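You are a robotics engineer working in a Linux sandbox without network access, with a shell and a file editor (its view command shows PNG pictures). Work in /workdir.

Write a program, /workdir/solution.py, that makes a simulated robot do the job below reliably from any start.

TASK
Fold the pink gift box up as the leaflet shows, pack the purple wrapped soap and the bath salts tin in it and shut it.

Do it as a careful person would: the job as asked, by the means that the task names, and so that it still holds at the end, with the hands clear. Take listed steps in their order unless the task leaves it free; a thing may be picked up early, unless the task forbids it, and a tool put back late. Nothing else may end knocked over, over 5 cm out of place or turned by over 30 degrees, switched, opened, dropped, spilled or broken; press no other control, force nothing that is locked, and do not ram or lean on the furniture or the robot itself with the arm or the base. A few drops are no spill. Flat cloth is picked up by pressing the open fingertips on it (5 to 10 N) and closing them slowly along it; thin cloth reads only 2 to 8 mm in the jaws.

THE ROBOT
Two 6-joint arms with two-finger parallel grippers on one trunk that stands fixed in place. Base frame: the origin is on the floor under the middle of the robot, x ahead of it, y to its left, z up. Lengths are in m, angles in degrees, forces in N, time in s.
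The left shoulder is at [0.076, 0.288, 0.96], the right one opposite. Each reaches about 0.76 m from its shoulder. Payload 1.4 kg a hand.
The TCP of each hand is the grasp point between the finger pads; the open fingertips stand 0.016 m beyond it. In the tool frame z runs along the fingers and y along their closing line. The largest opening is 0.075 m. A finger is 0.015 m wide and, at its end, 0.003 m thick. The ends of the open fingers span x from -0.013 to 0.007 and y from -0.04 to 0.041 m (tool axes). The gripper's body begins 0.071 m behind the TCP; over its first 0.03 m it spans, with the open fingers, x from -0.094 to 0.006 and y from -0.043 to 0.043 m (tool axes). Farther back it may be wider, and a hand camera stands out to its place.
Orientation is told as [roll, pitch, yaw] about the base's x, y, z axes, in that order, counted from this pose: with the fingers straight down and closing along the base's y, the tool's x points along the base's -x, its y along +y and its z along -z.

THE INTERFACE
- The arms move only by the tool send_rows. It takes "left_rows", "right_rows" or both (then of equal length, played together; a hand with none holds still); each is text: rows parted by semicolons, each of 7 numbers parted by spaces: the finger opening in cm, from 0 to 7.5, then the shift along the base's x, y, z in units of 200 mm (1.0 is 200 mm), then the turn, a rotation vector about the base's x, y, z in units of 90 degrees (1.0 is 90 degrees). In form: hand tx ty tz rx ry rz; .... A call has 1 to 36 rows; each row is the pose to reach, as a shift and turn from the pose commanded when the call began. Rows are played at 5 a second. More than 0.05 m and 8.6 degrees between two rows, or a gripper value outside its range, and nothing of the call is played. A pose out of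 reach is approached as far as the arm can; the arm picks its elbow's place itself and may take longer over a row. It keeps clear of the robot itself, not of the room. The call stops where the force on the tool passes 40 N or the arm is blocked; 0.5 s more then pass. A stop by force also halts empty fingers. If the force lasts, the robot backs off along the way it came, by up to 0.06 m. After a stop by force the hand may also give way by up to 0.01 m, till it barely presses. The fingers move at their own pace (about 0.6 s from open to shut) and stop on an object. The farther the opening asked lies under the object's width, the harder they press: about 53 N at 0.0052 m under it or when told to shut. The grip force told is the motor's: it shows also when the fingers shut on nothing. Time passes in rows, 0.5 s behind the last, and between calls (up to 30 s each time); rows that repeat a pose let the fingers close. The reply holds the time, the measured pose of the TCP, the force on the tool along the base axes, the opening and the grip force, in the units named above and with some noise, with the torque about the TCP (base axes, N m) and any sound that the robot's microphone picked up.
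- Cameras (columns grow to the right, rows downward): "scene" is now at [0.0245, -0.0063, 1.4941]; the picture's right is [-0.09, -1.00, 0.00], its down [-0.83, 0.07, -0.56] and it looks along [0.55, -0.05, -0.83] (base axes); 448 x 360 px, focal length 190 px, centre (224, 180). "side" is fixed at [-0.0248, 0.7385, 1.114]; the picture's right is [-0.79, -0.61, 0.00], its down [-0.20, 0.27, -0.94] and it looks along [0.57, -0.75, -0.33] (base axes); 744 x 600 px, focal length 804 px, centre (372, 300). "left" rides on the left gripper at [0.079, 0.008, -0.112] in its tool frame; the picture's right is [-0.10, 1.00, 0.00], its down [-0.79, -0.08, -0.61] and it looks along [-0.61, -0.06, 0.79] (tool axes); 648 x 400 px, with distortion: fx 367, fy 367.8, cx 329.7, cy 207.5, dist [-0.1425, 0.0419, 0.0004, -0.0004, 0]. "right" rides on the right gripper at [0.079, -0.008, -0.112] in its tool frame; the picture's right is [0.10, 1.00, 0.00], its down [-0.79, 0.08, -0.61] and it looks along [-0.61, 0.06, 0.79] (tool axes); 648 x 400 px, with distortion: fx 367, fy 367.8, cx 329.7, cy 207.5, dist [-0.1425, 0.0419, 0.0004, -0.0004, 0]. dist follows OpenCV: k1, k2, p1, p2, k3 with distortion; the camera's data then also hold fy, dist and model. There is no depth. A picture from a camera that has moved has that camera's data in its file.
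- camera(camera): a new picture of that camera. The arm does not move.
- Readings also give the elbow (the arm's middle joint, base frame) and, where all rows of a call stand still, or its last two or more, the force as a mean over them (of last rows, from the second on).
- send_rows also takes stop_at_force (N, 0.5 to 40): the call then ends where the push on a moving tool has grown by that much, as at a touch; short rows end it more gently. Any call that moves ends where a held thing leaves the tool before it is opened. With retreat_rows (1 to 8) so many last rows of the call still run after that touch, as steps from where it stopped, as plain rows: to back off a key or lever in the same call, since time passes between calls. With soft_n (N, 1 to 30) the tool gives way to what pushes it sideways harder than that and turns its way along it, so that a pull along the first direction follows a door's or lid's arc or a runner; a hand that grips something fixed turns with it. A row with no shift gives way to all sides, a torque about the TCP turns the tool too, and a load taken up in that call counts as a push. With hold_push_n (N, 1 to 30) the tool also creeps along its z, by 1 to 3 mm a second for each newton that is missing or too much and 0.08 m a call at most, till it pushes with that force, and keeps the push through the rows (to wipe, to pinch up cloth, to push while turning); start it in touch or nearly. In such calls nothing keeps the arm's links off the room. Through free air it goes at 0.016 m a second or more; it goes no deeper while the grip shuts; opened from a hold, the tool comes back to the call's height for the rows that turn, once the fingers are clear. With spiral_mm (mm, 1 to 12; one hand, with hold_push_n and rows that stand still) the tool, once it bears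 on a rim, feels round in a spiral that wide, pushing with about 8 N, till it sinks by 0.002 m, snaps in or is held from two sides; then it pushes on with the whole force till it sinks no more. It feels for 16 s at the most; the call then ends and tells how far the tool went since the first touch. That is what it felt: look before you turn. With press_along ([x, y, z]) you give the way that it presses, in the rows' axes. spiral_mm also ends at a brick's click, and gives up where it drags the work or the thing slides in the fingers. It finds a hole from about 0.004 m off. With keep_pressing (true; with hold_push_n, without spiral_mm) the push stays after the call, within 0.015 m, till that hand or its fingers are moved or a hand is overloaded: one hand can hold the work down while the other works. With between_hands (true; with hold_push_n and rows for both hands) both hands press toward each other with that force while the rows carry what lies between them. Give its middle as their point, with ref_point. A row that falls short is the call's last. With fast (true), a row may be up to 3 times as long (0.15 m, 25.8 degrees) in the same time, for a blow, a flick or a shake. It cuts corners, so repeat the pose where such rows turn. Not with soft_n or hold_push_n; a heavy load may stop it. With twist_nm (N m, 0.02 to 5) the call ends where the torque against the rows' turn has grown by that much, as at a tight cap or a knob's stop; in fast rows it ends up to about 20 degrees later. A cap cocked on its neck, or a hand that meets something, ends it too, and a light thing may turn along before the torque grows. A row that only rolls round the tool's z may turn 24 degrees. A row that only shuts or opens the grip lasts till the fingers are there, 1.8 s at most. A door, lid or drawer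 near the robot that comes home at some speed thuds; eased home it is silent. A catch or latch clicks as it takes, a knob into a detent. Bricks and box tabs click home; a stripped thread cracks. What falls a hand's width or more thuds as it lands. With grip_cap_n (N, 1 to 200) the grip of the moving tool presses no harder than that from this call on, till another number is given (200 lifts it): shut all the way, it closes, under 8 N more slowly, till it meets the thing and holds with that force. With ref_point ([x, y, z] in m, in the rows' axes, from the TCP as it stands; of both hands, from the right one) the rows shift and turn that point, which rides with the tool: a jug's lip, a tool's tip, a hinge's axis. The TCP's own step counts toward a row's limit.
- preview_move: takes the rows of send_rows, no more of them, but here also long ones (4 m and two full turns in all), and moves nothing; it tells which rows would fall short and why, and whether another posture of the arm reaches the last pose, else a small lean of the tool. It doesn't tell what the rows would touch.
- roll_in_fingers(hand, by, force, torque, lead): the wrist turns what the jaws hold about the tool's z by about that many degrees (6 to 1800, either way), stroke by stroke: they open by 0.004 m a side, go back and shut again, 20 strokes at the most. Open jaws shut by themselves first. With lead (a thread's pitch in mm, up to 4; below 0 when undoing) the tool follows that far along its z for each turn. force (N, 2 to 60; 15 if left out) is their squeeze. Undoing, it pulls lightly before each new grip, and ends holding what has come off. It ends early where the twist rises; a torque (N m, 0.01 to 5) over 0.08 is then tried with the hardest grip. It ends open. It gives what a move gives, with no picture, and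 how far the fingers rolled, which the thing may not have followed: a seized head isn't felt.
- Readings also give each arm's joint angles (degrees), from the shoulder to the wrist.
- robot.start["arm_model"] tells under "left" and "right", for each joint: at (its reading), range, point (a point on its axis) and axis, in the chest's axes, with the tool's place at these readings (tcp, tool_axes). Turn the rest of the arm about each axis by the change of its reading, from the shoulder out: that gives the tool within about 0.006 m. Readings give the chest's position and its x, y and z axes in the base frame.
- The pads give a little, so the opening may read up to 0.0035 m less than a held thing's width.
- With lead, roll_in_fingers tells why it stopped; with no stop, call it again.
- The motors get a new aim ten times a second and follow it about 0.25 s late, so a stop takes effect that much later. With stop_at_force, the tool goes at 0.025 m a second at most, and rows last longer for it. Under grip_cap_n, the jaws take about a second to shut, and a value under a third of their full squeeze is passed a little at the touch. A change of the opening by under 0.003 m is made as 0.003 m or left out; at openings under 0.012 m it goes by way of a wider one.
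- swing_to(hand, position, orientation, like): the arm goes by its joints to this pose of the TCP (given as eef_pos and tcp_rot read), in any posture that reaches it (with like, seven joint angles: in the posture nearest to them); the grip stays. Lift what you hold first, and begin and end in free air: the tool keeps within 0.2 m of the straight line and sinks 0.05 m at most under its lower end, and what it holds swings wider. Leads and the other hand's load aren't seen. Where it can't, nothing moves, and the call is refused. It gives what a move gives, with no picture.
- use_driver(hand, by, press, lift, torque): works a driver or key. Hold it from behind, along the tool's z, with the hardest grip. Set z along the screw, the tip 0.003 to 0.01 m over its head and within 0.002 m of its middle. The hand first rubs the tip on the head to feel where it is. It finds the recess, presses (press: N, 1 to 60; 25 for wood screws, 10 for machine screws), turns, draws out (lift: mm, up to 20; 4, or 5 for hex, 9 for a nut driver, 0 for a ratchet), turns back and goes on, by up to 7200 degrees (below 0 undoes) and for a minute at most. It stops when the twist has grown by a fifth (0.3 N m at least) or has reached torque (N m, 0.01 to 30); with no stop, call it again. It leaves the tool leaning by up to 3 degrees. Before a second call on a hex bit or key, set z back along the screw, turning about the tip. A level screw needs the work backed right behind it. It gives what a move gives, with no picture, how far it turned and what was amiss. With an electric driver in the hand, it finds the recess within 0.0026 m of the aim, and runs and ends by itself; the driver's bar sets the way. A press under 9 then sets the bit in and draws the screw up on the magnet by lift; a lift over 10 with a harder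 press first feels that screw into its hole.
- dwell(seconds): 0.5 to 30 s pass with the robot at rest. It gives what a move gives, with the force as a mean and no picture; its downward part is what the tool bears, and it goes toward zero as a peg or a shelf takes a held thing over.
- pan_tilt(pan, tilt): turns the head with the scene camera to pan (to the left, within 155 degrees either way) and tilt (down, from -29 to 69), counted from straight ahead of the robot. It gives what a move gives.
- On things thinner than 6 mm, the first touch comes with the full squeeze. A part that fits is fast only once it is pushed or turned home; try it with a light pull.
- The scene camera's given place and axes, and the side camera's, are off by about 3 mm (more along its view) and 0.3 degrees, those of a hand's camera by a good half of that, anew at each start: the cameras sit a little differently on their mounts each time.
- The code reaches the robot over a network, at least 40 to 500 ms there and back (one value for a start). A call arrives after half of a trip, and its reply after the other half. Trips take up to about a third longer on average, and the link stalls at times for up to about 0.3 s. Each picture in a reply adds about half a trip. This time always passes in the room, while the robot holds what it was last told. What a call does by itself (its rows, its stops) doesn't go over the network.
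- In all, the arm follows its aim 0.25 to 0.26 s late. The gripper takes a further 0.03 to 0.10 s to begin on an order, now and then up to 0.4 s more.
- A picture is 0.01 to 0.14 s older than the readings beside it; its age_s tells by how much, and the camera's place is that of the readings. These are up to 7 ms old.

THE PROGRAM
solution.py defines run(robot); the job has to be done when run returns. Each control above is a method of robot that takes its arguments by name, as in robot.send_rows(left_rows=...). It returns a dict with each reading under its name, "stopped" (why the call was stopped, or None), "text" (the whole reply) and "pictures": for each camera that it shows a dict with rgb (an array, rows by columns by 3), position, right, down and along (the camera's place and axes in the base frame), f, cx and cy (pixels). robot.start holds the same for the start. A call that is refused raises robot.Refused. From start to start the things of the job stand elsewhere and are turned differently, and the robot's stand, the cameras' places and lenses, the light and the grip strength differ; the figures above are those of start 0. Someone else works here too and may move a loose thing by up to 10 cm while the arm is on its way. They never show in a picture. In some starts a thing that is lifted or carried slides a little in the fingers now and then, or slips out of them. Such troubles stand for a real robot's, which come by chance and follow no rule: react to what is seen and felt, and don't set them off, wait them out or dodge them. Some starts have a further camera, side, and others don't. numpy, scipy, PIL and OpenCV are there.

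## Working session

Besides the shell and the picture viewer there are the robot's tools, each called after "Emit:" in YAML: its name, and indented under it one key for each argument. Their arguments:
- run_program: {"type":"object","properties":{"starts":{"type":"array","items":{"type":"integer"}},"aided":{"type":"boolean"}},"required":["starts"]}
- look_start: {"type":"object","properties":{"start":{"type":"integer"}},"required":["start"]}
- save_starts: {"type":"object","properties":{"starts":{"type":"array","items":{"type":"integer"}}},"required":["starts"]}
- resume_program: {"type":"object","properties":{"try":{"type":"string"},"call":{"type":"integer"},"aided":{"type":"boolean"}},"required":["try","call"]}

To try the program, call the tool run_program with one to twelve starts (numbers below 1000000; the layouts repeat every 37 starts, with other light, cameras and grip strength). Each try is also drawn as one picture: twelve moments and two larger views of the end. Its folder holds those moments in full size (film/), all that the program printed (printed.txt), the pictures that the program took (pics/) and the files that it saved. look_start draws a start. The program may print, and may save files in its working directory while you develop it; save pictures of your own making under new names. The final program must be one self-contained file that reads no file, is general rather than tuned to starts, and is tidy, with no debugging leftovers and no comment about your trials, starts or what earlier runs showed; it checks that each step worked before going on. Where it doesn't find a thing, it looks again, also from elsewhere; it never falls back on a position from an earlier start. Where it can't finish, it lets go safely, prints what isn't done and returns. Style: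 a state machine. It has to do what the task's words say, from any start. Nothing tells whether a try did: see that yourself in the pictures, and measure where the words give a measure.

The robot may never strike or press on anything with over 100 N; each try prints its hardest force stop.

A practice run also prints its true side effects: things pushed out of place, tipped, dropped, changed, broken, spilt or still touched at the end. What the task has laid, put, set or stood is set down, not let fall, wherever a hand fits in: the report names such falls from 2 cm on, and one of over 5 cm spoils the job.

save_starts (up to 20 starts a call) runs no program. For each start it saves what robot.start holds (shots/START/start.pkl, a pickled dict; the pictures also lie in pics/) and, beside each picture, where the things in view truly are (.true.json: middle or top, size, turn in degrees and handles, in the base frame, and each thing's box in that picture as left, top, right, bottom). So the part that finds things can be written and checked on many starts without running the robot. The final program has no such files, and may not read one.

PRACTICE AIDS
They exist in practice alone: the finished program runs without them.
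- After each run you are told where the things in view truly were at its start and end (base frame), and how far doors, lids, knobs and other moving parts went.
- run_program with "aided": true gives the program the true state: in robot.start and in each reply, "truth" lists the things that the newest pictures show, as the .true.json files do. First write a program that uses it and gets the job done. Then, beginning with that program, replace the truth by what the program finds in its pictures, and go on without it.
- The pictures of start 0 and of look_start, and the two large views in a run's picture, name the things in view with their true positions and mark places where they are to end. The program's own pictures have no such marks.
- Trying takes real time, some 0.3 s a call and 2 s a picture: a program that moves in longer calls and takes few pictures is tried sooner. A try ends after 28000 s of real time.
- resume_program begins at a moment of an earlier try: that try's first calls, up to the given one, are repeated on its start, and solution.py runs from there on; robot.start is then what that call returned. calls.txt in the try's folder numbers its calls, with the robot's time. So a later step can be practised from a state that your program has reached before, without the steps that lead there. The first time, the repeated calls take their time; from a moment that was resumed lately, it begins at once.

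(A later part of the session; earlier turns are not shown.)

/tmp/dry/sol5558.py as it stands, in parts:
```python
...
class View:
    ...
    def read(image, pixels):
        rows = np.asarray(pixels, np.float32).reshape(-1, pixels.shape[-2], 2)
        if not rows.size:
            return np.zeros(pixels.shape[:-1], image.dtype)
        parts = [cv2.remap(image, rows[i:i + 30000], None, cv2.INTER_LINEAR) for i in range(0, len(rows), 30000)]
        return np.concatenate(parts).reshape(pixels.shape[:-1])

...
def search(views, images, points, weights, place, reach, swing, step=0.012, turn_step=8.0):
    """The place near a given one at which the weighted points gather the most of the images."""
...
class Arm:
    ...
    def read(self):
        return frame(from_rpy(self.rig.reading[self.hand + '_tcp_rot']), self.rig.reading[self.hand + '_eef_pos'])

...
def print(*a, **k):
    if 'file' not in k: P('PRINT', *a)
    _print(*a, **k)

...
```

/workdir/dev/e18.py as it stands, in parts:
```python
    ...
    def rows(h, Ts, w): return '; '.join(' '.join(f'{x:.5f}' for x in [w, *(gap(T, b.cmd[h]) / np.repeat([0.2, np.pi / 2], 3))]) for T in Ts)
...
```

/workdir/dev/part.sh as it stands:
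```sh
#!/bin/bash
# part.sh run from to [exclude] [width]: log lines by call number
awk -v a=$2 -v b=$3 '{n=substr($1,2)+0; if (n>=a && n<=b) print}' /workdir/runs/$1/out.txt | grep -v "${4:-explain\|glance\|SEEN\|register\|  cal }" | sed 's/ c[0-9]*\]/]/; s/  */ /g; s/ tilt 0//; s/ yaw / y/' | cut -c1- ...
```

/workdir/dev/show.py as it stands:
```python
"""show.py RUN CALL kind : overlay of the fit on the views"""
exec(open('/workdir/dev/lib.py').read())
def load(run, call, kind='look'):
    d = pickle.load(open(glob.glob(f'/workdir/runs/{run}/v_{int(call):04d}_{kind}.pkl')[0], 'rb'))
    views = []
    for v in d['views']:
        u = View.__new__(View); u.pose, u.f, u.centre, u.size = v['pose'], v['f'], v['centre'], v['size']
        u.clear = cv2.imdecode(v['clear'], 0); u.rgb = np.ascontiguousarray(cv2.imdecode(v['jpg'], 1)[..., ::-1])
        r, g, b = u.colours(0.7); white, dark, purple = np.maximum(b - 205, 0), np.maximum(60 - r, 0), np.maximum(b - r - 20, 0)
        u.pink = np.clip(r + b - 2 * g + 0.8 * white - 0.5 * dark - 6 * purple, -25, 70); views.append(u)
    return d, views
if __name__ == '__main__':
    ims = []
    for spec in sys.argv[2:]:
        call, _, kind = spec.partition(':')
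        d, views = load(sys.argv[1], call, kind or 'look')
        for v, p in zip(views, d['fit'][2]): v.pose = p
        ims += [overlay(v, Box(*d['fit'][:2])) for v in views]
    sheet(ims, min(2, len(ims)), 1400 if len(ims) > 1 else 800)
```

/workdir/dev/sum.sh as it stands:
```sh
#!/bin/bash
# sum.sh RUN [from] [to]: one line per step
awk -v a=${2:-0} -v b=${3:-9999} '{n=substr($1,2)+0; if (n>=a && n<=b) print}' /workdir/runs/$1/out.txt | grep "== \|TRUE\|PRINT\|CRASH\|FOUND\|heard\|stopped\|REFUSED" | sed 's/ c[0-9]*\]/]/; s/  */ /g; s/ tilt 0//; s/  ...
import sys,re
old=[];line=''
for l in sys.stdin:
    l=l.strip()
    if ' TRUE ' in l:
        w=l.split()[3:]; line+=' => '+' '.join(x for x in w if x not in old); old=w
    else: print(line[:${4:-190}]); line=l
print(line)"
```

```bash
cd /workdir; dev/part.sh 101_start6 604 702 "explain\|register" 200 | head -120; ls runs/101_start6 | grep -i "my_06[0-9][0-9]"
```

```text
[604 t1952] FOUND bath salts tin 378,119,744 0 packed | true [('376,120,733', -15.0)]
[604 t1952] == WORK shut the lid right cost=0.16 | left flip=-1 tilt=0 y=0 cost=0.04
[606 t1959] glance n 85/87 share 0.98 score 2874 missed [] view [ 0.2 -2.6 0.2 -0.1 -0.2 -0.1] box 0,1
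[609 t1971] glance n 17/27 share 0.63 score 1406 missed [] view [-0.3 0.2 -0.9 0.4 0. -0. ] box 0,0
[609 t1971] glance n 17/27 share 0.63 score 1408 missed [] view [-0.6 1.2 -2.6 0.2 -0.1 -0.1] box 0,0
[610 t1973] do:221 r miss 0,1,0 w0 F -2,-1,0 
[611 t1974] do:223 l miss 1,0,-1 w75 F 0,2,-1 
[613 t1983] do:225 l miss 1,-5,5 w75 p 0,0,-2 F 0,2,-1 354,106,721 wt=88 bw=90 lid=56
[614 t1986] do:226 r miss -1,3,3 w0 F -3,-3,0 flap=63
[615 t1988] serv:571 r miss 0,1,5 w0 p 0,1,-1 F -2,-1,0 355,101,721 y=10.0 lid=53
[615 t1988] serv:571 l miss -1,-2,1 w75 p 0,-1,-2 F -1,2,-1 
[616 t1989] serv:571 r miss 0,-1,2 w0 p 0,1,1 F 2,-1,0 357,97,721 lid=49
[616 t1989] serv:571 l miss -3,0,-1 w75 p 0,-2,-1 F -1,2,1 
[617 t1989] serv:571 r miss 0,-1,2 w0 p 0,1,1 F -1,-2,0 
[617 t1989] serv:571 l miss -3,0,-1 w75 p 0,-1,-2 F 0,2,0 
[618 t1990] serv:571 r miss -1,1,-3 w0 p 0,2,1 F 0,-3,0 357,96,721 lid=48 flap=67
[618 t1990] serv:571 l miss -3,1,-2 w75 p 0,-2,-2 F 1,4,2 
[619 t1991] serv:571 r miss -1,0,-2 w0 p -1,2,0 F -2,-4,1 358,95,721 y=11.0 lid=47 flap=70
[619 t1991] serv:571 l miss -2,2,-2 w75 p -1,-2,-3 F 2,3,-1 
[620 t1992] serv:571 r miss -1,0,-1 w0 p -1,2,0 F 0,-2,0 flap=72
[620 t1992] serv:571 l miss -2,1,-2 w75 p -1,-2,-3 F 0,3,3 
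[621 t1993] serv:571 r miss 1,-1,2 w0 p -1,4,0 F -4,-5,0 357,94,721 lid=46 flap=87
[621 t1993] serv:571 l miss -1,3,-3 w75 p -1,-3,-4 F 1,3,3 
[622 t1994] serv:571 r miss 1,-1,2 w0 p -1,4,0 F -4,-5,0 flap=88
[622 t1994] serv:571 l miss -1,3,-3 w75 p -1,-3,-5 F 2,4,4 
[623 t1995] serv:571 r miss 1,-1,2 w0 p -1,3,1 F -4,-6,-1 
[623 t1995] serv:571 l miss -1,3,-3 w75 p -1,-2,-6 F 0,5,5 
[624 t1996] serv:571 r miss 2,-4,-3 w0 p -1,5,2 F -6,-7,-2 357,90,721 lid=42 flap=100
[624 t1996] serv:571 l miss 0,3,-5 w75 p -1,-3,-6 F 0,6,5 
[625 t1996] serv:571 r miss 2,-4,-3 w0 p -1,4,1 F -3,-5,-1 
[625 t1996] serv:571 l miss 0,3,-5 w75 p -1,-3,-6 F 0,6,5 
[626 t1997] serv:571 r miss 2,-4,-3 w0 p 0,4,1 F 2,-4,1 flap=101
[626 t1997] serv:571 l miss 0,3,-5 w75 p -1,-2,-6 F 0,3,4 
[627 t1999] serv:571 r miss 1,-2,1 w0 p 0,3,0 F 1,-2,-1 lid=52 flap=105
[627 t1999] serv:571 l miss 0,5,-4 w75 p -1,-2,-6 F -2,3,5 
[628 t2000] serv:571 r miss 1,-1,1 w0 p 0,3,1 F -1,-2,0 
[628 t2000] serv:571 l miss 0,5,-4 w75 p -1,-1,-6 F -1,4,5 
[629 t2001] serv:571 r miss 1,-1,1 w0 p 0,3,1 F -3,-2,-2 
[629 t2001] serv:571 l miss 0,5,-4 w75 p -1,-1,-6 F 2,3,6 
[630 t2002] do:234 l miss 0,2,-12 w75 p -1,-1,-3 F -2,6,10 lid=54 flap=104
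[631 t2003] sink:209 l miss 0,2,-11 w75 p -1,-1,-4 F -2,6,11 lid=55
[632 t2004] sink:209 l miss 0,2,-11 w75 p -1,-1,-5 F -1,5,11 
[633 t2005] sink:209 l miss 0,2,-10 w75 p -1,-1,-6 F -2,3,11 lid=56 flap=106
[634 t2006] sink:209 l miss 0,2,-10 w75 p -1,-1,-7 F 0,4,12 
[635 t2007] sink:209 l miss 0,2,-9 w75 p -1,-1,-8 F 0,4,12 lid=58 flap=108
[636 t2008] sink:209 l miss 0,2,-8 w75 p -1,-1,-9 F 0,4,14 
[637 t2009] do:236 r miss -1,5,7 w0 F 4,0,-2 357,88,721 bw=85 lid=72 flap=59 rbe=89 lbe=89
[637 t2009] do:236 l miss 0,3,-2 w75 p 0,-1,-9 F 0,1,9 
[638 t2011] do:237 l miss -1,5,-10 w75 p 0,-1,-2 F -2,4,8 bw=87 lid=73 flap=49
[639 t2012] sink:209 l miss -1,5,-10 w75 p 0,-1,-4 F -1,4,9 flap=48
[640 t2013] sink:209 l miss 0,5,-10 w75 p 0,-1,-4 F -2,3,9 
[641 t2014] sink:209 l miss 0,5,-9 w75 p 0,-1,-6 F 1,3,9 lid=74 flap=46
[642 t2015] sink:209 l miss 0,4,-8 w75 p 0,-1,-6 F -2,3,11 bw=86 lid=76 flap=43
[643 t2016] sink:209 l miss 0,4,-8 w75 p 0,-1,-8 F -2,2,11 flap=42
[644 t2017] sink:209 l miss 0,4,-8 w75 p 0,-1,-8 F -1,3,12 flap=41
[645 t2018] sink:209 l miss 0,4,-7 w75 p 0,-1,-10 F -2,2,12 357,89,721 lid=77 flap=39
[647 t2055] do:240 l miss 1,2,0 w75 F 0,-3,1 356,90,721 y=10.0 bw=51 lid=79 flap=30
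[653 t2080] SEEN 360,94,721 y11.0 fw=90 wt=86 iw=93 bw=51 lid=47 flap=47 rs=89 rfe=90 rbe=90 rw=95 ls=89 lfe=90 lbe=90 lw=99
[653 t2080] TRUE 356,90,721 y10.0 fw=89 wt=88 iw=91 bw=51 lid=47 flap=47 rs=89 rfe=90 rbe=89 rw=96 ls=89 lfe=90 lbe=89 lw=99
[653 t2080] == WORK shut the lid right cost=0.16 | left flip=-1 tilt=0 y=0 cost=0.04
[656 t2097] glance n 70/85 share 0.82 score 3153 missed [] view [ 0.6 -0.9 -0.2 -0. -0.3 -0. ] box 0,0
[658 t2103] glance n 21/24 share 0.88 score 2429 missed [] view [ 0.7 1.1 -0.6 0.3 0. 0.3] box 0,-1
[659 t2104] do:221 r miss 1,-1,1 w0 F -3,-2,1 lid=47 flap=47
[660 t2106] do:223 l miss 0,0,-1 w75 F 2,2,0 
[661 t2110] do:225 l miss 0,1,-7 w75 p 0,0,-2 F 0,1,2 356,89,721 bw=83 lid=62 rbe=91 rw=94 lbe=92 lw=97
[662 t2113] do:226 r miss 0,0,-1 w0 F -2,0,1 lid=63 rbe=90 lbe=90
[663 t2115] serv:571 r miss 3,1,6 w0 p 0,1,-1 F -3,-1,0 357,89,721 lid=64 flap=49
[663 t2115] serv:571 l miss -2,0,-5 w75 p 0,-1,-2 F -1,1,0 
[664 t2116] serv:571 r miss 2,-1,5 w0 p 0,1,1 F 1,0,-1 bw=84
[664 t2116] serv:571 l miss -2,0,-4 w75 p 0,-1,-3 F 0,0,2 
[665 t2116] serv:571 r miss 1,-3,3 w0 p 0,1,2 F -2,-2,-1 bw=83
[665 t2116] serv:571 l miss -2,0,-4 w75 p 0,-1,-4 F -2,2,2 
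[666 t2117] serv:571 r miss 1,0,-3 w0 p 0,2,2 F 1,-4,-1 
[666 t2117] serv:571 l miss -2,1,-4 w75 p 0,-2,-5 F -1,3,3 
[667 t2118] serv:571 r miss 1,0,-2 w0 p 1,2,1 F 0,-2,0 flap=51
[667 t2118] serv:571 l miss -2,1,-3 w75 p -1,-2,-6 F -1,2,4 
[668 t2119] serv:571 r miss 1,0,0 w0 p 1,2,1 F -1,-3,0 flap=52
[668 t2119] serv:571 l miss -1,1,-3 w75 p -1,-2,-6 F 0,2,3 
[669 t2120] serv:571 r miss 1,1,1 w0 p 0,3,1 F -1,-4,-1 flap=62
[669 t2120] serv:571 l miss -1,1,-4 w75 p -1,-3,-6 F 0,3,3 
[670 t2121] serv:571 r miss 1,1,2 w0 p 1,3,1 F -1,-5,0 
[670 t2121] serv:571 l miss -1,1,-4 w75 p -1,-3,-6 F -2,4,4 
[671 t2122] serv:571 r miss 1,1,2 w0 p 1,3,2 F -1,-4,-1 
[671 t2122] serv:571 l miss -1,1,-4 w75 p -1,-3,-6 F 1,4,5 
[672 t2123] serv:571 r miss 1,1,-1 w0 p 1,5,3 F -4,-8,-2 357,88,721 bw=86 lid=59 flap=75
[672 t2123] serv:571 l miss -1,3,-6 w75 p -1,-4,-6 F 1,6,5 
[673 t2123] serv:571 r miss 1,0,0 w0 p 1,5,2 F -4,-6,-1 y=11.0 flap=78
[673 t2123] serv:571 l miss -1,3,-6 w75 p -1,-3,-6 F -1,5,5 
[674 t2124] serv:571 r miss 0,-2,0 w0 p 1,5,2 F 2,-4,-2 lid=58 flap=80
[674 t2124] serv:571 l miss -1,3,-6 w75 p -1,-3,-6 F 1,5,6 
[675 t2125] serv:571 r miss 0,0,-1 w0 p 1,5,4 F -4,-7,-3 bw=88 lid=55 flap=89
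[675 t2125] serv:571 l miss -1,3,-7 w75 p -1,-3,-6 F 0,5,6 
[676 t2126] serv:571 r miss 0,-2,-1 w0 p 1,5,3 F -6,-8,-2 lid=54 flap=92
[676 t2126] serv:571 l miss -1,3,-7 w75 p -1,-3,-6 F 0,5,6 
[677 t2127] serv:571 r miss 0,-2,-1 w0 p 1,5,3 F -2,-5,-2 
[677 t2127] serv:571 l miss -1,3,-7 w75 p -1,-2,-6 F 0,4,8 
[678 t2129] serv:571 r miss 0,-2,-1 w0 p 1,5,3 F -1,-4,-1 358,88,721 lid=62 flap=96
[678 t2129] serv:571 l miss 0,4,-6 w75 p -2,-2,-6 F -1,5,8 
[679 t2130] serv:571 r miss 0,-2,2 w0 p 1,5,3 F 0,-4,-2 lid=63 flap=95
[679 t2130] serv:571 l miss 0,4,-5 w75 p -2,-1,-6 F 1,5,8 
[680 t2130] serv:571 r miss -1,-2,1 w0 p 1,4,3 F 0,-3,-4 lid=64
[680 t2130] serv:571 l miss 0,4,-5 w75 p -2,-1,-6 F 1,3,8 
[681 t2132] do:234 l miss -1,3,-14 w75 p -2,-1,-3 F 0,7,11 bw=90 lid=62 flap=97
[682 t2132] sink:209 l miss -1,3,-14 w75 p -2,-1,-4 F -2,6,12 
[683 t2133] sink:209 l miss -1,3,-14 w75 p -2,-1,-5 F 0,6,11 flap=96
[684 t2134] sink:209 l miss -1,3,-13 w75 p -2,-1,-6 F -2,5,13 
[685 t2135] sink:209 l miss -1,3,-12 w75 p -2,-1,-7 F -1,6,13 358,87,721
[686 t2136] sink:209 l miss -1,3,-12 w75 p -2,-1,-8 F -1,6,13 lid=63 flap=95
[687 t2137] sink:209 l miss -1,3,-11 w75 p -2,-1,-9 F -2,6,15 lid=64 flap=94
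[688 t2139] do:236 r miss 1,6,8 w0 F 2,1,-2 355,89,721 y=10.0 wt=89 iw=90 bw=86 lid=81 flap=31 rbe=89 lbe=89
[688 t2139] do:236 l miss 0,1,3 w75 p 0,-1,-9 F 0,-1,8 
[689 t2141] do:237 l miss 0,2,-5 w75 p 0,-1,-2 F -4,4,6 bw=87 lid=83 flap=18
[690 t2142] sink:209 l miss 0,2,-4 w75 p 0,-1,-4 F -2,3,6 lid=84 flap=15
[691 t2143] sink:209 l miss 0,2,-4 w75 p 0,-1,-4 F 0,1,7 flap=14
[692 t2144] sink:209 l miss 0,2,-3 w75 p 0,-1,-6 F -1,1,5 lid=85 flap=11
[693 t2145] sink:209 l miss 0,2,1 w75 p 0,-1,-6 F 0,0,6 355,90,721 lid=88 flap=0
[695 t2180] do:240 l miss 2,0,1 w75 F -1,-2,2 354,91,721 bw=52 lid=54 flap=-10 ls=90
[701 t2200] SEEN 359,96,721 y10.4 fw=90 wt=86 iw=93 bw=52 lid=54 flap=6 rs=89 rfe=90 rbe=89 rw=94 ls=89 lfe=90 lbe=91 lw=97
[701 t2200] TRUE 354,91,721 y10.0 fw=89 wt=89 iw=90 bw=52 lid=54 flap=7 rs=89 rfe=90 rbe=88 rw=94 ls=90 lfe=90 lbe=89 lw=97
[701 t2200] == WORK shut the lid right cost=0.16 | left flip=-1 tilt=0 y=0 cost=0.04
my_0602_left.jpg
my_0604_left.jpg
my_0606_right.jpg
my_0609_left.jpg
my_0649_right.jpg
my_0651_left.jpg
my_0653_right.jpg
my_0656_right.jpg
my_0658_left.jpg
my_0697_right.jpg
my_0699_right.jpg
```

```bash
cd /workdir; for k in 4 9 10; do c=$(grep "WORK shut" runs/101_start$k/out.txt | head -1 | sed 's/^\[\([0-9]*\).*/\1/'); echo "--- $k $c"; grep -c "WORK shut" runs/101_start$k/out.txt; dev/part.sh 101_start$k $((c-1)) $((c+48)) "explain\|register\|SEEN\|FOUND" 130 | awk 'NR<=12 || /lid=|flap=|bw=/' | head -32; done
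```

```text
--- 4 597
1
[597 t1965] == WORK shut the lid left cost=0.18 | right flip=1 tilt=0 y=0 cost=0.04
[599 t1974] glance n 11/14 share 0.79 score 1641 missed [] view [ 0.1 -0. -1.4 0.2 0.1 -0.1] box 0,0
[602 t1987] glance n 18/20 share 0.90 score 1787 missed [] view [ 0.1 -0. 0.6 0.2 -0.1 0. ] box 0,0
[603 t1989] do:221 l miss -1,-1,2 w0 F 1,0,1 
[604 t1990] do:223 r miss 1,-1,1 w75 F -2,0,1 
[606 t2000] do:225 r miss 3,4,5 w75 p 0,0,-2 F -4,-3,2 bw=90 lid=62
[607 t2003] do:226 l miss -1,0,2 w0 F 2,1,0 
[608 t2005] serv:571 l miss 1,-2,4 w0 p 0,-1,-1 F -2,1,2 465,2,721 lid=64 flap=71
[608 t2005] serv:571 r miss 2,-1,3 w75 p 1,1,-2 F -2,-1,1 
[609 t2006] serv:571 l miss 2,0,3 w0 p 0,-1,0 F 0,0,2 bw=88 lid=66
[609 t2006] serv:571 r miss -2,-2,2 w75 p 1,1,-1 F -3,-1,1 
[610 t2006] serv:571 l miss 2,1,3 w0 p 0,-1,1 F -3,1,1 flap=72
[611 t2008] serv:571 l miss -2,1,-4 w0 p -1,-2,1 F -2,2,1 466,1,721 lid=65 flap=77
[612 t2009] serv:571 l miss -2,2,-3 w0 p -1,-2,0 F -1,1,1 bw=87 lid=66 flap=78
[613 t2010] serv:571 l miss -1,2,-2 w0 p -1,-2,0 F 0,1,3 lid=67
[614 t2011] serv:571 l miss 1,2,0 w0 p -2,-3,-1 F 2,2,2 465,1,721 bw=86 lid=68 flap=96
[615 t2012] serv:571 l miss 2,2,1 w0 p -2,-3,-1 F -2,4,2 bw=85 lid=70 flap=97
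[617 t2014] serv:571 l miss -1,2,-2 w0 p -2,-3,1 F 2,3,-1 flap=109 lbe=89
[619 t2016] serv:571 l miss 1,1,0 w0 p -2,-3,0 F 0,3,2 lid=69 flap=110
[620 t2018] serv:571 l miss 5,4,-2 w0 p -2,-3,1 F 2,2,2 lid=72 flap=114 rbe=89
[621 t2019] serv:571 l miss 4,3,-1 w0 p -1,-2,0 F 0,1,1 flap=112
[622 t2020] serv:571 l miss 2,2,1 w0 p -1,-2,0 F -3,2,1 465,0,721 lid=73 flap=109
[623 t2022] do:234 r miss 4,5,6 w75 p 0,0,-3 F -2,-1,4 460,-6,721 y=152.0 bw=87 lid=86 flap=92
[624 t2023] do:236 l miss 2,-2,3 w0 F -6,0,1 lid=87 flap=91
[625 t2025] do:237 r miss 3,2,4 w75 p 0,1,-2 F -2,-3,1 bw=90 lid=92 flap=88 rbe=90 lbe=90
[627 t2062] do:240 r miss 3,0,1 w75 F 1,0,-1 460,-5,721 y=151.0 bw=88 flap=87 ls=90
[633 t2078] TRUE 460,-5,721 y151.0 fw=90 wt=85 iw=94 bw=88 lid=92 flap=87 rs=90 rfe=90 rbe=90 rw=91 ls=90 lfe=90 lbe=89 lw=98
[638 t2119] TRUE 460,-5,721 y151.0 fw=90 wt=85 iw=94 bw=88 lid=92 flap=87 rs=90 rfe=90 rbe=90 rw=91 ls=90 lfe=90 lbe=89 lw=98
[639 t2127] END 460,-5,721 y151.0 fw=90 wt=85 iw=94 bw=88 lid=92 flap=87 rs=90 rfe=90 rbe=90 rw=91 ls=90 lfe=90 lbe=89 lw=98 {'fol
--- 9 603
1
[603 t1916] == WORK shut the lid left cost=0.14 | right flip=1 tilt=15 y=0 cost=0.13
[605 t1923] glance n 13/16 share 0.81 score 1889 missed [] view [ 0.7 -0.7 -0.3 -0.1 -0.1 0.1] box 0,0
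[608 t1932] glance n 12/26 share 0.46 score 1742 missed [] view [ 0.9 -0.1 0.2 -0. -0.3 -0.1] box -1,0
[608 t1932] glance n 29/35 share 0.83 score 1811 missed [] view [ 3. 0.8 1.4 0.4 -1.2 0.3] box 0,0
[609 t1934] do:221 l miss -2,0,1 w0 F 1,1,1 393,89,721
[610 t1935] do:223 r miss 3,1,3 w75 F -2,0,1 
[612 t1945] do:225 r miss -1,6,5 w75 p 0,0,-2 F -2,-4,3 bw=90 lid=63
[613 t1948] do:226 l miss 0,0,2 w0 F 3,1,0 
[614 t1949] serv:571 l miss 1,0,2 w0 p 0,-1,-1 F 1,2,2 394,92,721 bw=89 lid=66 flap=69
[614 t1949] serv:571 r miss -2,2,4 w75 p 0,1,-2 F -2,-2,2 
[615 t1950] serv:571 l miss 2,0,3 w0 p 0,-1,0 F -2,1,2 393,92,721 bw=88 flap=71
[615 t1950] serv:571 r miss -3,-1,2 w75 p 0,2,0 F 1,1,-1 
[617 t1952] serv:571 l miss 1,1,-2 w0 p 0,-2,0 F 1,3,2 flap=82
[618 t1953] serv:571 l miss 1,2,0 w0 p 0,-2,0 F 1,2,2 bw=87 lid=67 flap=86
[619 t1954] serv:571 l miss 1,2,0 w0 p 0,-2,0 F 1,2,1 bw=86 lid=68 flap=84
[620 t1955] serv:571 l miss -1,2,-2 w0 p 0,-3,0 F 2,4,1 393,92,722 flap=98
[621 t1956] serv:571 l miss -2,3,-2 w0 p -1,-5,1 F 2,4,0 393,92,721 bw=85 flap=119
[622 t1957] serv:571 l miss 0,4,-1 w0 p -1,-4,0 F 2,4,-1 bw=86 flap=123
[623 t1958] serv:571 l miss 2,4,0 w0 p -1,-4,0 F 2,3,0 lid=67
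[624 t1960] serv:571 l miss 5,6,-3 w0 p -1,-3,1 F -1,2,1 394,95,721 y=165.0 bw=90 lid=61 flap=127
[625 t1961] serv:571 l miss 4,5,2 w0 p 0,-2,0 F -1,1,1 lid=63 flap=126
[626 t1961] serv:571 l miss 3,4,3 w0 p 0,-2,0 F 0,2,0 lid=64 flap=125
[627 t1963] do:234 r miss 0,0,-2 w75 p 0,1,-3 F -2,-2,4 394,93,721 bw=86 lid=79 flap=122 rbe=89 lbe=89
[628 t1964] sink:209 r miss 0,0,-1 w75 p 0,1,-4 F -2,-2,5 lid=80 flap=120 lw=92
[630 t1966] do:236 l miss 2,0,1 w0 F -3,-1,0 392,89,721 bw=87 lid=88 flap=91 rw=98
[631 t1968] do:237 r miss 1,3,3 w75 p 0,1,-2 F -3,-2,1 bw=88 lid=92 flap=88 rbe=90 lbe=90
[637 t2014] TRUE 392,89,721 y165.0 fw=90 wt=84 iw=95 bw=88 lid=92 flap=88 rs=90 rfe=90 rbe=90 rw=98 ls=89 lfe=90 lbe=91 lw=92
[642 t2051] TRUE 392,89,721 y165.0 fw=90 wt=84 iw=95 bw=88 lid=92 flap=88 rs=90 rfe=90 rbe=90 rw=98 ls=89 lfe=90 lbe=90 lw=92
[643 t2056] END 392,89,721 y165.0 fw=90 wt=84 iw=95 bw=88 lid=92 flap=88 rs=90 rfe=90 rbe=90 rw=98 ls=89 lfe=90 lbe=90 lw=92 {'fol
--- 10 677
1
[677 t2157] == WORK shut the lid left cost=0.14 | right flip=1 tilt=15 y=0 cost=0.14
[679 t2164] glance n 14/16 share 0.88 score 1745 missed [] view [-0.8 1.2 0.7 0.2 0.2 -0.1] box 0,-1
[682 t2175] glance n 7/35 share 0.20 score 1223 missed ['lid', 'flap'] view [ 0. 0. 0.1 -0. -0.1 -0. ] box 0,0
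[682 t2175] glance n 28/35 share 0.80 score 1611 missed [] view [ 0.6 0.5 3.4 0.3 -1.3 0.1] box 0,0
[683 t2176] do:221 l miss 0,-1,1 w0 F 0,0,1 
[684 t2177] do:223 r miss 0,-1,2 w75 F -1,-1,0 fw=90
[686 t2187] do:225 r miss 1,5,7 w75 p 0,0,-2 F -2,-2,2 y=160.0 bw=90 lid=59 rbe=90 lbe=90
[687 t2190] do:226 l miss -1,1,0 w0 F 4,0,0 fw=89
[688 t2192] serv:571 l miss 1,1,3 w0 p 0,-1,-1 F -4,0,1 bw=89 lid=64 flap=75
[688 t2192] serv:571 r miss 1,2,5 w75 p 0,1,-2 F -3,-2,1 
[689 t2192] serv:571 l miss 1,2,2 w0 p 0,-1,0 F -1,1,1 bw=88 flap=76
[689 t2192] serv:571 r miss -2,-3,3 w75 p 1,2,0 F -2,-1,0 
[691 t2194] serv:571 l miss 1,2,-3 w0 p -1,-2,1 F -1,2,2 bw=87 flap=83
[693 t2196] serv:571 l miss 1,2,-2 w0 p 0,-1,-1 F 1,1,2 bw=86 lid=65 flap=84
[694 t2197] serv:571 l miss 2,3,0 w0 p -1,-2,-1 F -2,2,1 bw=84 lid=67 flap=96
[697 t2200] serv:571 l miss 3,3,2 w0 p -1,-3,0 F 1,3,0 flap=110
[698 t2200] serv:571 l miss 3,3,2 w0 p -1,-3,1 F 0,3,0 flap=112
[699 t2201] serv:571 l miss 2,4,1 w0 p 0,-2,1 F -2,2,0 flap=111
[700 t2203] serv:571 l miss -3,5,-8 w0 p 0,-2,2 F -1,1,1 bw=86 flap=109
[701 t2204] serv:571 l miss -1,2,-1 w0 p 0,-1,0 F 1,1,1 lid=68 flap=107
[702 t2204] serv:571 l miss -1,1,2 w0 p -1,-1,0 F 3,1,0 lid=69 flap=105
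[703 t2206] do:234 r miss 0,3,6 w75 p 1,0,-3 F -4,-1,2 392,59,721 bw=87 lid=83 flap=93 rbe=89 lbe=89
[704 t2207] do:236 l miss 0,1,0 w0 F -5,-1,0 lid=84 flap=92
[705 t2209] do:237 r miss 0,2,5 w75 p 0,1,-2 F -2,-2,2 bw=88 lid=92 flap=88 rbe=90 lbe=90
[707 t2246] do:240 r miss 2,-2,1 w75 F 2,-1,-1 lid=93 flap=87
[714 t2269] TRUE 392,59,721 y160.0 fw=89 wt=87 iw=92 bw=88 lid=93 flap=87 rs=89 rfe=90 rbe=90 rw=99 ls=89 lfe=90 lbe=90 lw=98
[719 t2308] TRUE 392,59,721 y160.0 fw=89 wt=87 iw=92 bw=88 lid=93 flap=87 rs=89 rfe=90 rbe=90 rw=99 ls=89 lfe=90 lbe=89 lw=98
[720 t2313] END 392,59,721 y160.0 fw=89 wt=87 iw=92 bw=88 lid=93 flap=87 rs=89 rfe=90 rbe=90 rw=99 ls=89 lfe=90 lbe=89 lw=98 {'fol
```

```bash
cd /workdir; python3 dev/show.py 101_start6 606:glance 609:glance
```

```text
(no output)
```

View /workdir/view/a.png

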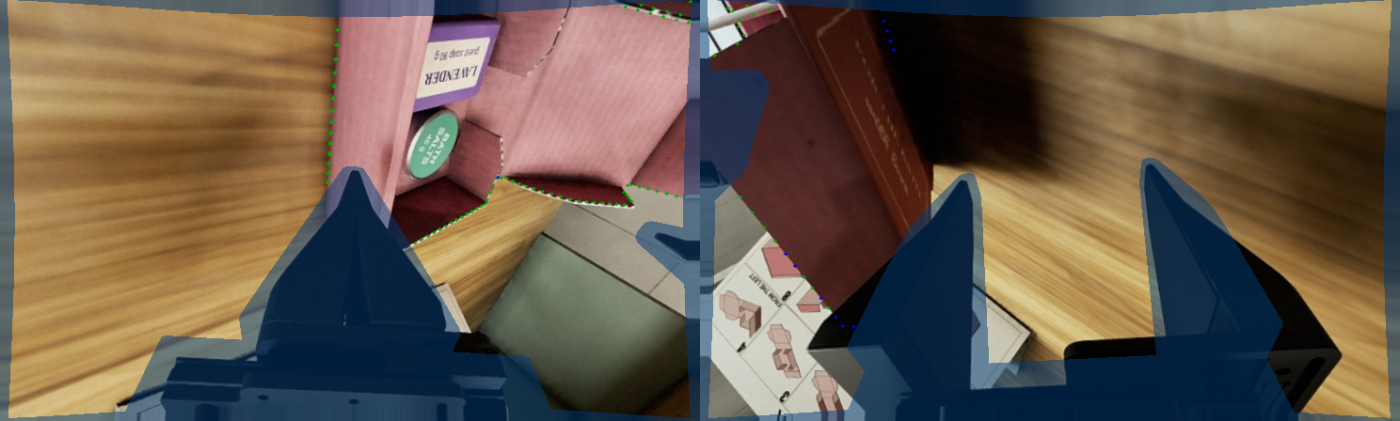

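```bash
cd /workdir; cat > dev/shuts.py <<'E'
import re,glob,sys
for d in sorted(sum((glob.glob(f'/workdir/runs/{p}_start*') for p in sys.argv[1:]),[])):
    try: L=open(d+'/out.txt').read().split('\n')
    except: continue
    idx=[i for i,l in enumerate(L) if 'WORK shut' in l]
    for n,i in enumerate(idx[:2]):
        st={}
        tr=[l for l in L[:i] if ' TRUE ' in l]
        if not tr: continue
        t=tr[-1]; 
        for k,v in re.findall(r'(\w+)=(-?[\d.]+)',t): st[k]=float(v)
        p0=[int(x) for x in re.search(r'TRUE\s+(\S+)',t)[1].split(',')]; yaw=float(re.search(r'yaw (\S+)',t)[1]); p=p0
        import math; bk=(-math.sin(math.radians(yaw)),math.cos(math.radians(yaw)))
        out=[f"{d.split('/')[-1]:12} {n} {L[i].split('|')[1].split()[0][0]} l{st.get('lid',0):.0f} f{st.get('flap',0):.0f}"]; k=0; last=None; rows=[]
        for l in L[i+1:]:
            if ' TRUE ' in l: out.append('END '+' '.join(re.findall(r'(?:lid|flap)=\S+',l))); break
            m=re.search(r'\]\s+(\w+):(\d+) (\w) miss (\S+) w(\d+)',l)
            if not m: continue
            for a,v in re.findall(r'(\w+)=(-?[\d.]+)',l): st[a]=float(v)
            q=re.search(r'F \S+ (\d+,-?\d+,7\d\d)',l)
            if q: p=[int(x) for x in q[1].split(',')]
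            ms=[int(x) for x in m[4].split(',')]
            rows.append((m[1],int(m[5])>50,round(ms[0]*bk[0]+ms[1]*bk[1]),ms[2],round((p[0]-p0[0])*bk[0]+(p[1]-p0[1])*bk[1]),st.get('bw',0),st.get('lid',0),st.get('flap',0)))
        H=[r for r in rows if r[1]]
        f=lambda r:f"m{r[2]},{r[3]} b{r[4]} {r[5]:.0f}/{r[6]:.0f}/{r[7]:.0f}"
        S=[r for r in H if r[0]=='serv']
        if not S: continue
        j=H.index(S[0]); e=max(k for k,r in enumerate(H) if r[0]=='serv')
        print(out[0],'|',f(H[j-1]),'|',f(S[0]),'| lid',min(r[6] for r in S),max(r[6] for r in S),'|',f(S[-1]),'|',f(H[e+1]) if len(H)>e+1 else '',out[-1][-18:])
E
python3 dev/shuts.py '0[6-9]?' '10?' | cut -c1-190
```

```text
088_start0   0 l l0 f62 | m4,-3 b0 90/60/62 | m6,-2 b0 90/61/70 | lid 61.0 74.0 | m1,-2 b1 86/74/111 | m-8,17 b9 88/95/85 END lid=94 flap=86
089_start11  0 r l0 f52 | m3,-1 b1 90/60/52 | m5,0 b1 89/64/65 | lid 64.0 74.0 | m1,-3 b4 85/74/103 | m-7,17 b8 88/95/84 END lid=95 flap=85
089_start20  0 l l0 f64 | m0,2 b-1 90/59/64 | m3,3 b-1 90/61/75 | lid 61.0 70.0 | m2,-5 b1 85/70/98 | m-2,-11 b1 85/71/96 END lid=49 flap=64
089_start20  1 l l49 f64 | m-2,-1 b0 84/66/64 | m1,5 b0 85/70/64 | lid 70.0 74.0 | m1,-2 b3 86/74/100 | m-4,4 b6 87/84/93 END lid=94 flap=86
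096_start22  0 l l0 f62 | m3,0 b0 90/58/62 | m4,2 b1 90/59/74 | lid 59.0 72.0 | m1,-2 b3 85/72/105 | m-3,6 b9 87/84/93 END lid=90 flap=90
096_start28  0 l l0 f54 | m3,-18 b0 91/53/54 | m11,-15 b-7 91/52/58 | lid 50.0 57.0 | m9,-15 b-8 91/57/101 | m7,-29 b-12 91/57/108 END lid=38 flap=64
096_start28  1 l l38 f64 | m3,5 b1 90/68/64 | m5,6 b0 90/70/65 | lid 70.0 76.0 | m-1,-2 b2 86/76/108 | m-5,10 b6 88/92/88 END lid=94 flap=85
096_start3   0 l l0 f65 | m4,-3 b-1 90/60/65 | m6,-1 b-1 90/62/78 | lid 62.0 76.0 | m0,-1 b2 86/76/103 | m-1,1 b3 87/84/93 END lid=93 flap=87
097_start0   0 r l0 f61 | m3,-3 b2 90/61/61 | m3,-2 b2 90/63/68 | lid 63.0 70.0 | m3,-3 b0 90/69/126 | m-1,-3 b0 87/80/124 END lid=92 flap=87
097_start12  0 r l0 f63 | m5,-3 b1 90/60/63 | m6,0 b1 90/62/70 | lid 62.0 75.0 | m-1,-2 b3 86/75/103 | m-3,3 b6 87/84/92 END lid=92 flap=87
097_start17  0 l l0 f59 | m3,-3 b-4 90/59/59 | m5,0 b-4 90/62/73 | lid 62.0 76.0 | m0,-1 b2 86/76/98 | m-2,2 b4 87/85/92 END lid=94 flap=86
097_start34  0 r l0 f62 | m6,-13 b0 90/53/62 | m8,-12 b0 90/54/77 | lid 53.0 58.0 | m5,-13 b0 90/58/109 | m3,-20 b0 90/61/103 END lid=47 flap=66
097_start34  1 r l47 f66 | m3,-9 b0 89/56/66 | m6,-9 b0 90/54/76 | lid 54.0 61.0 | m2,-10 b0 88/61/108 | m2,-17 b0 90/62/106 END lid=56 flap=5
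097_start7   0 r l0 f62 | m5,-14 b1 90/53/62 | m10,-12 b-1 90/53/63 | lid 52.0 58.0 | m6,-13 b-2 90/58/87 | m2,-23 b-2 90/59/88 END lid=46 flap=43
098_start15  0 r l0 f66 | m-5,6 b1 90/65/66 | m0,4 b-2 90/65/68 | lid 64.0 73.0 | m6,-5 b-4 89/66/124 | m1,-2 b-3 86/81/123 END lid=93 flap=87
098_start20  0 l l0 f62 | m-5,5 b-2 90/60/62 | m-1,4 b-2 90/62/78 | lid 61.0 74.0 | m-1,-1 b3 86/74/98 | m-2,1 b4 86/82/93 END lid=92 flap=88
098_start24  0 l l0 f65 | m-7,5 b0 90/61/65 | m-1,1 b-4 89/62/75 | lid 62.0 79.0 | m0,3 b5 86/79/94 | m-1,3 b5 87/85/92 END lid=94 flap=85
098_start33  0 l l0 f63 | m-7,6 b1 91/63/63 | m0,3 b-4 89/66/68 | lid 66.0 74.0 | m1,-2 b-1 86/74/116 | m-5,4 b5 87/85/92 END lid=91 flap=88
098_start34  0 r l0 f62 | m-5,4 b1 90/58/62 | m-2,3 b0 90/60/79 | lid 60.0 72.0 | m1,-1 b1 85/72/108 | m-5,4 b8 87/83/93 END lid=92 flap=88
098_start5   0 l l6 f63 | m-6,6 b1 90/64/63 | m-4,3 b-1 90/64/70 | lid 64.0 70.0 | m2,-3 b0 88/70/114 | m-3,2 b4 87/84/93 END lid=91 flap=89
098_start7   0 l l0 f61 | m-4,5 b0 90/62/61 | m0,3 b-3 90/63/66 | lid 63.0 75.0 | m-1,-2 b5 86/75/96 | m-2,2 b6 87/84/92 END lid=93 flap=86
101_start10  0 r l0 f61 | m-5,7 b0 90/59/61 | m-2,5 b0 89/64/75 | lid 64.0 69.0 | m2,-3 b0 86/69/105 | m-3,6 b5 87/83/93 END lid=93 flap=87
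101_start11  0 l l0 f62 | m-6,4 b0 90/61/62 | m-2,1 b-1 89/64/77 | lid 64.0 77.0 | m1,1 b1 86/77/103 | m-1,1 b4 87/84/93 END lid=92 flap=88
101_start14  0 r l0 f63 | m-6,4 b2 90/58/63 | m-3,3 b1 90/59/74 | lid 59.0 74.0 | m0,0 b3 85/74/103 | m-5,6 b9 87/83/93 END lid=90 flap=89
101_start19  0 r l0 f63 | m-6,6 b0 90/64/63 | m-2,4 b-1 90/64/68 | lid 64.0 74.0 | m1,-1 b-1 86/74/115 | m-5,6 b7 87/87/91 END lid=94 flap=86
101_start4   0 r l0 f64 | m-5,5 b0 90/62/64 | m0,3 b-1 90/64/71 | lid 64.0 73.0 | m0,-3 b1 85/73/109 | m-6,6 b9 87/86/92 END lid=92 flap=87
101_start6   0 l l0 f62 | m-5,5 b-3 90/56/62 | m-2,1 b-8 90/53/63 | lid 42.0 53.0 | m5,-4 b-19 90/52/105 | m2,-12 b-19 90/54/104 END lid=47 flap=47
101_start6   1 l l47 f47 | m1,-7 b-1 83/62/47 | m0,-5 b-1 83/64/49 | lid 54.0 64.0 | m4,-5 b-2 88/64/95 | m3,-14 b-2 90/62/97 END lid=54 flap=7
101_start9   0 r l0 f63 | m-5,5 b1 90/63/63 | m-1,4 b-2 89/66/69 | lid 61.0 68.0 | m5,-5 b-5 90/64/125 | m0,-2 b-3 86/79/122 END lid=92 flap=88
```

```bash
cd /workdir; dev/sum.sh 101_start16 | tail -22 | cut -c1-200; c=$(grep "WORK roll" runs/101_start16/out.txt | head -1 | sed 's/^\[\([0-9]*\).*/\1/'); dev/part.sh 101_start16 $((c-1)) $((c+45)) "explain\|register" 170
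```

```text
[64 t210] == CARRY for left side left right side f-1 t20 y=0 c0.10 -> 463,199,721 y27.3 rs= => 462,199,722 y28.0 rs=80
[75 t251]  left side left f1 t0 y=-12 d8 m28 c0.13 => 465,200,722 ls=20
[86 t285]  left side left f1 t0 y=-36 d8 m28 c0.19 => 464,199,722 ls=42
[97 t321]  left side left f1 t-15 y=-12 d0 m36 c0.26 => 465,200,722 ls=77
[106 t364]  right back ear left f-1 t-85 y=-3 c0.08 | right left side f1 t20 y=25 c0.16
[123 t415]  right back ear left f-1 t-85 y=-3 c0.08 | right left side f1 t-0 y=25 c0.12 => 465,199,722 y27.0 rs=82 rbe=87
[140 t472]  left front ear right f1 t-105 y=-3 c0.28 | left right side f-1 t20 y=20 c0.10 => 465,198,722 y28.0 rs=81 ls=76 lfe=62
[159 t541] == CARRY for right front ear left left side f1 t-0 y=-0 c0 -> 441,79,721 y-32.7 rs= => 446,77,722 y-32.0
[171 t585]  right front ear right f1 t85 y=3 c0.05 | left left side f-1 t-0 y=-20 c0.01 => 449,77,722 rfe=63
[189 t646]  left back ear left f-1 t85 y=3 c0.01 | right right side f1 t-40 y=0 c0.23 => 448,79,722 rs=80 lbe=88
[207 t710]  roll the front wall in right f1 t0 y=0 c0.04 | left left side f-1 t-0 y=-20 c0 => 454,88,722 fw=50 wt=24 rs=74 rfe=74 ls=77 lfe=76
[329 t972]  roll the front wall in right f1 t0 y=0 c0.03 | left left side f-1 t-0 y=-20 c0
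[402 t1120] PRINT Setback: the front wall does not get over the ears => y-34.0 fw=47 rs=72 rfe=71 lfe=75
[411 t1151]  roll the front wall in right f1 t0 y=0 c0.04 | left left side f-1 t-0 y=-20 c0.10
[484 t1298] PRINT Setback: the front wall does not get over the ears => y-35.0 rs=70 rfe=70
[497 t1380] == CARRY for roll the front wall in left left side f-1 t-0 y=-0 c0 -> 451,51,721 y-20.4 fw= => 456,49,722 y-20.0 fw=46 rfe=69 ls=76 lfe=74
[508 t1425]  roll the front wall in right f1 t0 y=0 c0.06 | left left side f1 t-40 y=-20 c0.38 => 458,52,722 fw=13 wt=23 rfe=53 ls=77 lfe=65
[545 t1545]  roll the front wall in right f1 t0 y=0 c0.06 | left left side f1 t-40 y=-20 c0.58 => 460,55,722 y-21.0 fw=12 rs=72 rfe=56 lfe=63
[582 t1647]  roll the front wall in right f1 t0 y=0 c0.04 | left left side f1 t-40 y=-20 c0.37 => 461,57,722 rs=73 rfe=55
[621 t1758]  roll the front wall in right f1 t0 y=0 c0.04 | left left side f1 t-40 y=-20 c0.25 => 463,60,722 y-22.0 rs=72 rfe=57
[658 t1860] == give_up
[658 t1860] PRINT Not done: roll the front wall in and all that follows.
[206 t710] let_:565 r miss 1,0,3 w22 F 6,2,-2 
[207 t710] SEEN 446,83,721 y-31.8 rs=80 rfe=61 rbe=84 ls=76 lfe=63 lbe=89
[207 t710] TRUE 448,79,722 y-32.0 rs=80 rfe=63 rbe=87 ls=76 lfe=62 lbe=88
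[207 t710] == WORK roll the front wall in right flip=1 tilt=0 y=0 cost=0.04 | left side=left side flip=-1 tilt=-0.00 y=-20.00 cost=0.00
[210 t723] glance n 64/71 share 0.90 score 3457 missed [] view [ 0.7 0.2 -0.9 0.1 0. 0. ] box 0,0
[211 t725] take:558 l miss 4,0,2 w28 F 0,0,0 
[212 t726] sett:806 l miss -1,-1,1 w28 F 2,0,-2 
[213 t728] take:560 l miss -1,-1,1 w2 F 1,-1,-1 448,80,722
[214 t729] do:880 l miss 1,-1,1 w2 p 0,0,-2 F 2,-1,1 446,80,722 ls=74
[216 t737] glance n 89/98 share 0.91 score 2466 missed [] view [ 0.7 -0.4 1.3 0.2 -0.3 -0.1] box 0,0
[217 t739] do:889 l miss 2,-2,2 w2 p 0,0,-2 F -2,-1,2 446,82,733 t=9 bw=9
[218 t742] do:890 r miss 4,4,3 w0 F -2,-2,2 446,83,733
[219 t744] do:891 l miss 2,-3,2 w2 p 0,0,-10 F 3,1,8 447,83,724 y=-31.0 t=2 fw=9 wt=5 iw=4 ls=75 bw=0
[220 t748] do:892 r miss -3,-4,0 w0 p 1,2,1 F -5,-5,-1 448,83,722 t=0 fw=70 wt=8 iw=8 rs=70 rfe=82 ls=74 lfe=83
[221 t750] do:893 l miss 2,-3,2 w2 p 0,0,-10 F -2,3,11 448,83,721 fw=71 iw=7 ls=89 lfe=88
[222 t754] do:894 r miss -3,-3,-2 w55 p 0,0,-5 F -3,-3,6 fw=90 wt=65 iw=15 rs=83 rfe=105 lfe=90
[223 t755] do:899 r miss -1,-4,-10 w55 p 0,0,-5 F 3,1,10 wt=68 iw=14 rs=84 rfe=106
[224 t756] do:902 r miss -2,-5,2 w55 p 1,1,-2 F -3,-4,0 wt=67 iw=10 rfe=102
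[225 t758] do:899 r miss -1,-6,-9 w55 p 1,1,-5 F 2,-1,10 wt=71 iw=11 rs=85 rfe=101
[226 t760] do:902 r miss -2,-6,-1 w55 p 1,1,-2 F -1,-1,1 wt=65 iw=8 rfe=96
[227 t761] do:899 r miss 0,-9,-8 w55 p 1,2,-8 F -1,-4,11 wt=74 iw=10 rs=87 rfe=97
[228 t763] do:902 r miss -1,-7,2 w55 p 1,1,-2 F -1,-1,-1 fw=89 wt=71 iw=8 rfe=93
[229 t764] do:899 r miss 1,-10,-8 w55 p 1,2,-8 F 0,-2,10 fw=90 wt=73 iw=9 rfe=95
[230 t766] do:902 r miss -2,-7,1 w55 p 1,1,-2 F 3,3,0 fw=89 wt=70 iw=8 rfe=92
[231 t768] do:899 r miss 2,-14,-6 w55 p 2,3,-11 F 0,-4,12 fw=90 wt=76 iw=9 rs=88 rfe=93
[232 t769] do:902 r miss -1,-8,1 w55 p 1,1,-2 F -1,-1,-1 fw=87 wt=73 iw=8 rfe=89 lfe=89
[233 t771] do:899 r miss 0,-14,-6 w55 p 2,3,-11 F -1,-4,12 fw=90 wt=77 rfe=92 lfe=90
[234 t773] do:902 r miss -3,-9,1 w55 p 1,1,-2 F -3,-1,0 fw=88 wt=71 iw=7 rfe=89
[235 t775] do:899 r miss 4,-16,-3 w55 p 2,4,-14 F -3,-6,14 fw=89 wt=80 iw=8 rfe=90
[236 t777] do:899 r miss 5,-15,-14 w52 p 0,0,-5 F 3,-1,10 fw=87 wt=83 iw=9 rfe=89 lfe=89
[237 t778] do:902 r miss 0,-11,-3 w55 p 1,1,-2 F 5,5,2 fw=86 wt=80 iw=8
[238 t780] do:899 r miss 3,-14,-16 w52 p 1,1,-5 F 2,0,11 wt=82 rfe=90
[239 t781] do:902 r miss 0,-11,-3 w55 p 1,1,-2 F -4,-4,1 wt=81 rfe=89
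[240 t783] do:899 r miss 4,-16,-14 w52 p 1,2,-8 F 3,0,12 wt=83 iw=9 rfe=90
[241 t784] do:902 r miss -3,-12,-5 w55 p 1,1,-2 F 5,4,2 wt=79 iw=7 rfe=89 ls=90
[242 t786] do:899 r miss 0,-17,-15 w52 p 1,2,-8 F 1,-1,14 fw=84 wt=75 rs=87 iw=0
[243 t788] do:902 r miss 0,-6,-3 w55 p 1,1,-2 F -1,-1,1 fw=72 wt=51 rs=84 rfe=87 lfe=88
[244 t789] do:899 r miss 2,-10,-16 w52 p 2,3,-11 F 3,-1,18 fw=76 wt=58 rfe=88 lfe=89
[245 t791] do:902 r miss 1,-4,-3 w55 p 1,1,-2 F 0,-1,0 fw=71 wt=49 rfe=86 lfe=88
[246 t793] do:899 r miss 3,-9,-15 w52 p 2,3,-11 F 0,-2,16 fw=76 wt=54 rfe=87 lfe=89
[247 t794] do:902 r miss 1,-5,-2 w55 p 1,1,-2 F -5,-4,0 fw=72 wt=49 lfe=88
[248 t796] do:899 r miss 2,-9,-15 w52 p 2,4,-14 F -1,-4,18 fw=76 wt=55 lfe=89
[249 t799] do:902 r miss 0,-4,-4 w56 p 1,1,-2 F -7,-6,0 fw=70 wt=50 rfe=86 lfe=88
[250 t801] do:899 r miss 1,-9,-14 w52 p 3,5,-17 F -4,-6,22 fw=76 wt=62 rs=83 rfe=87 lfe=89
[251 t803] do:902 r miss 1,-5,-2 w55 p 1,1,-2 F -1,-1,0 449,84,721 fw=73 wt=48 lfe=88
[252 t805] do:899 r miss 4,-3,-27 w45 p 0,0,-5 F 3,0,16 fw=76 wt=52 lfe=89
```

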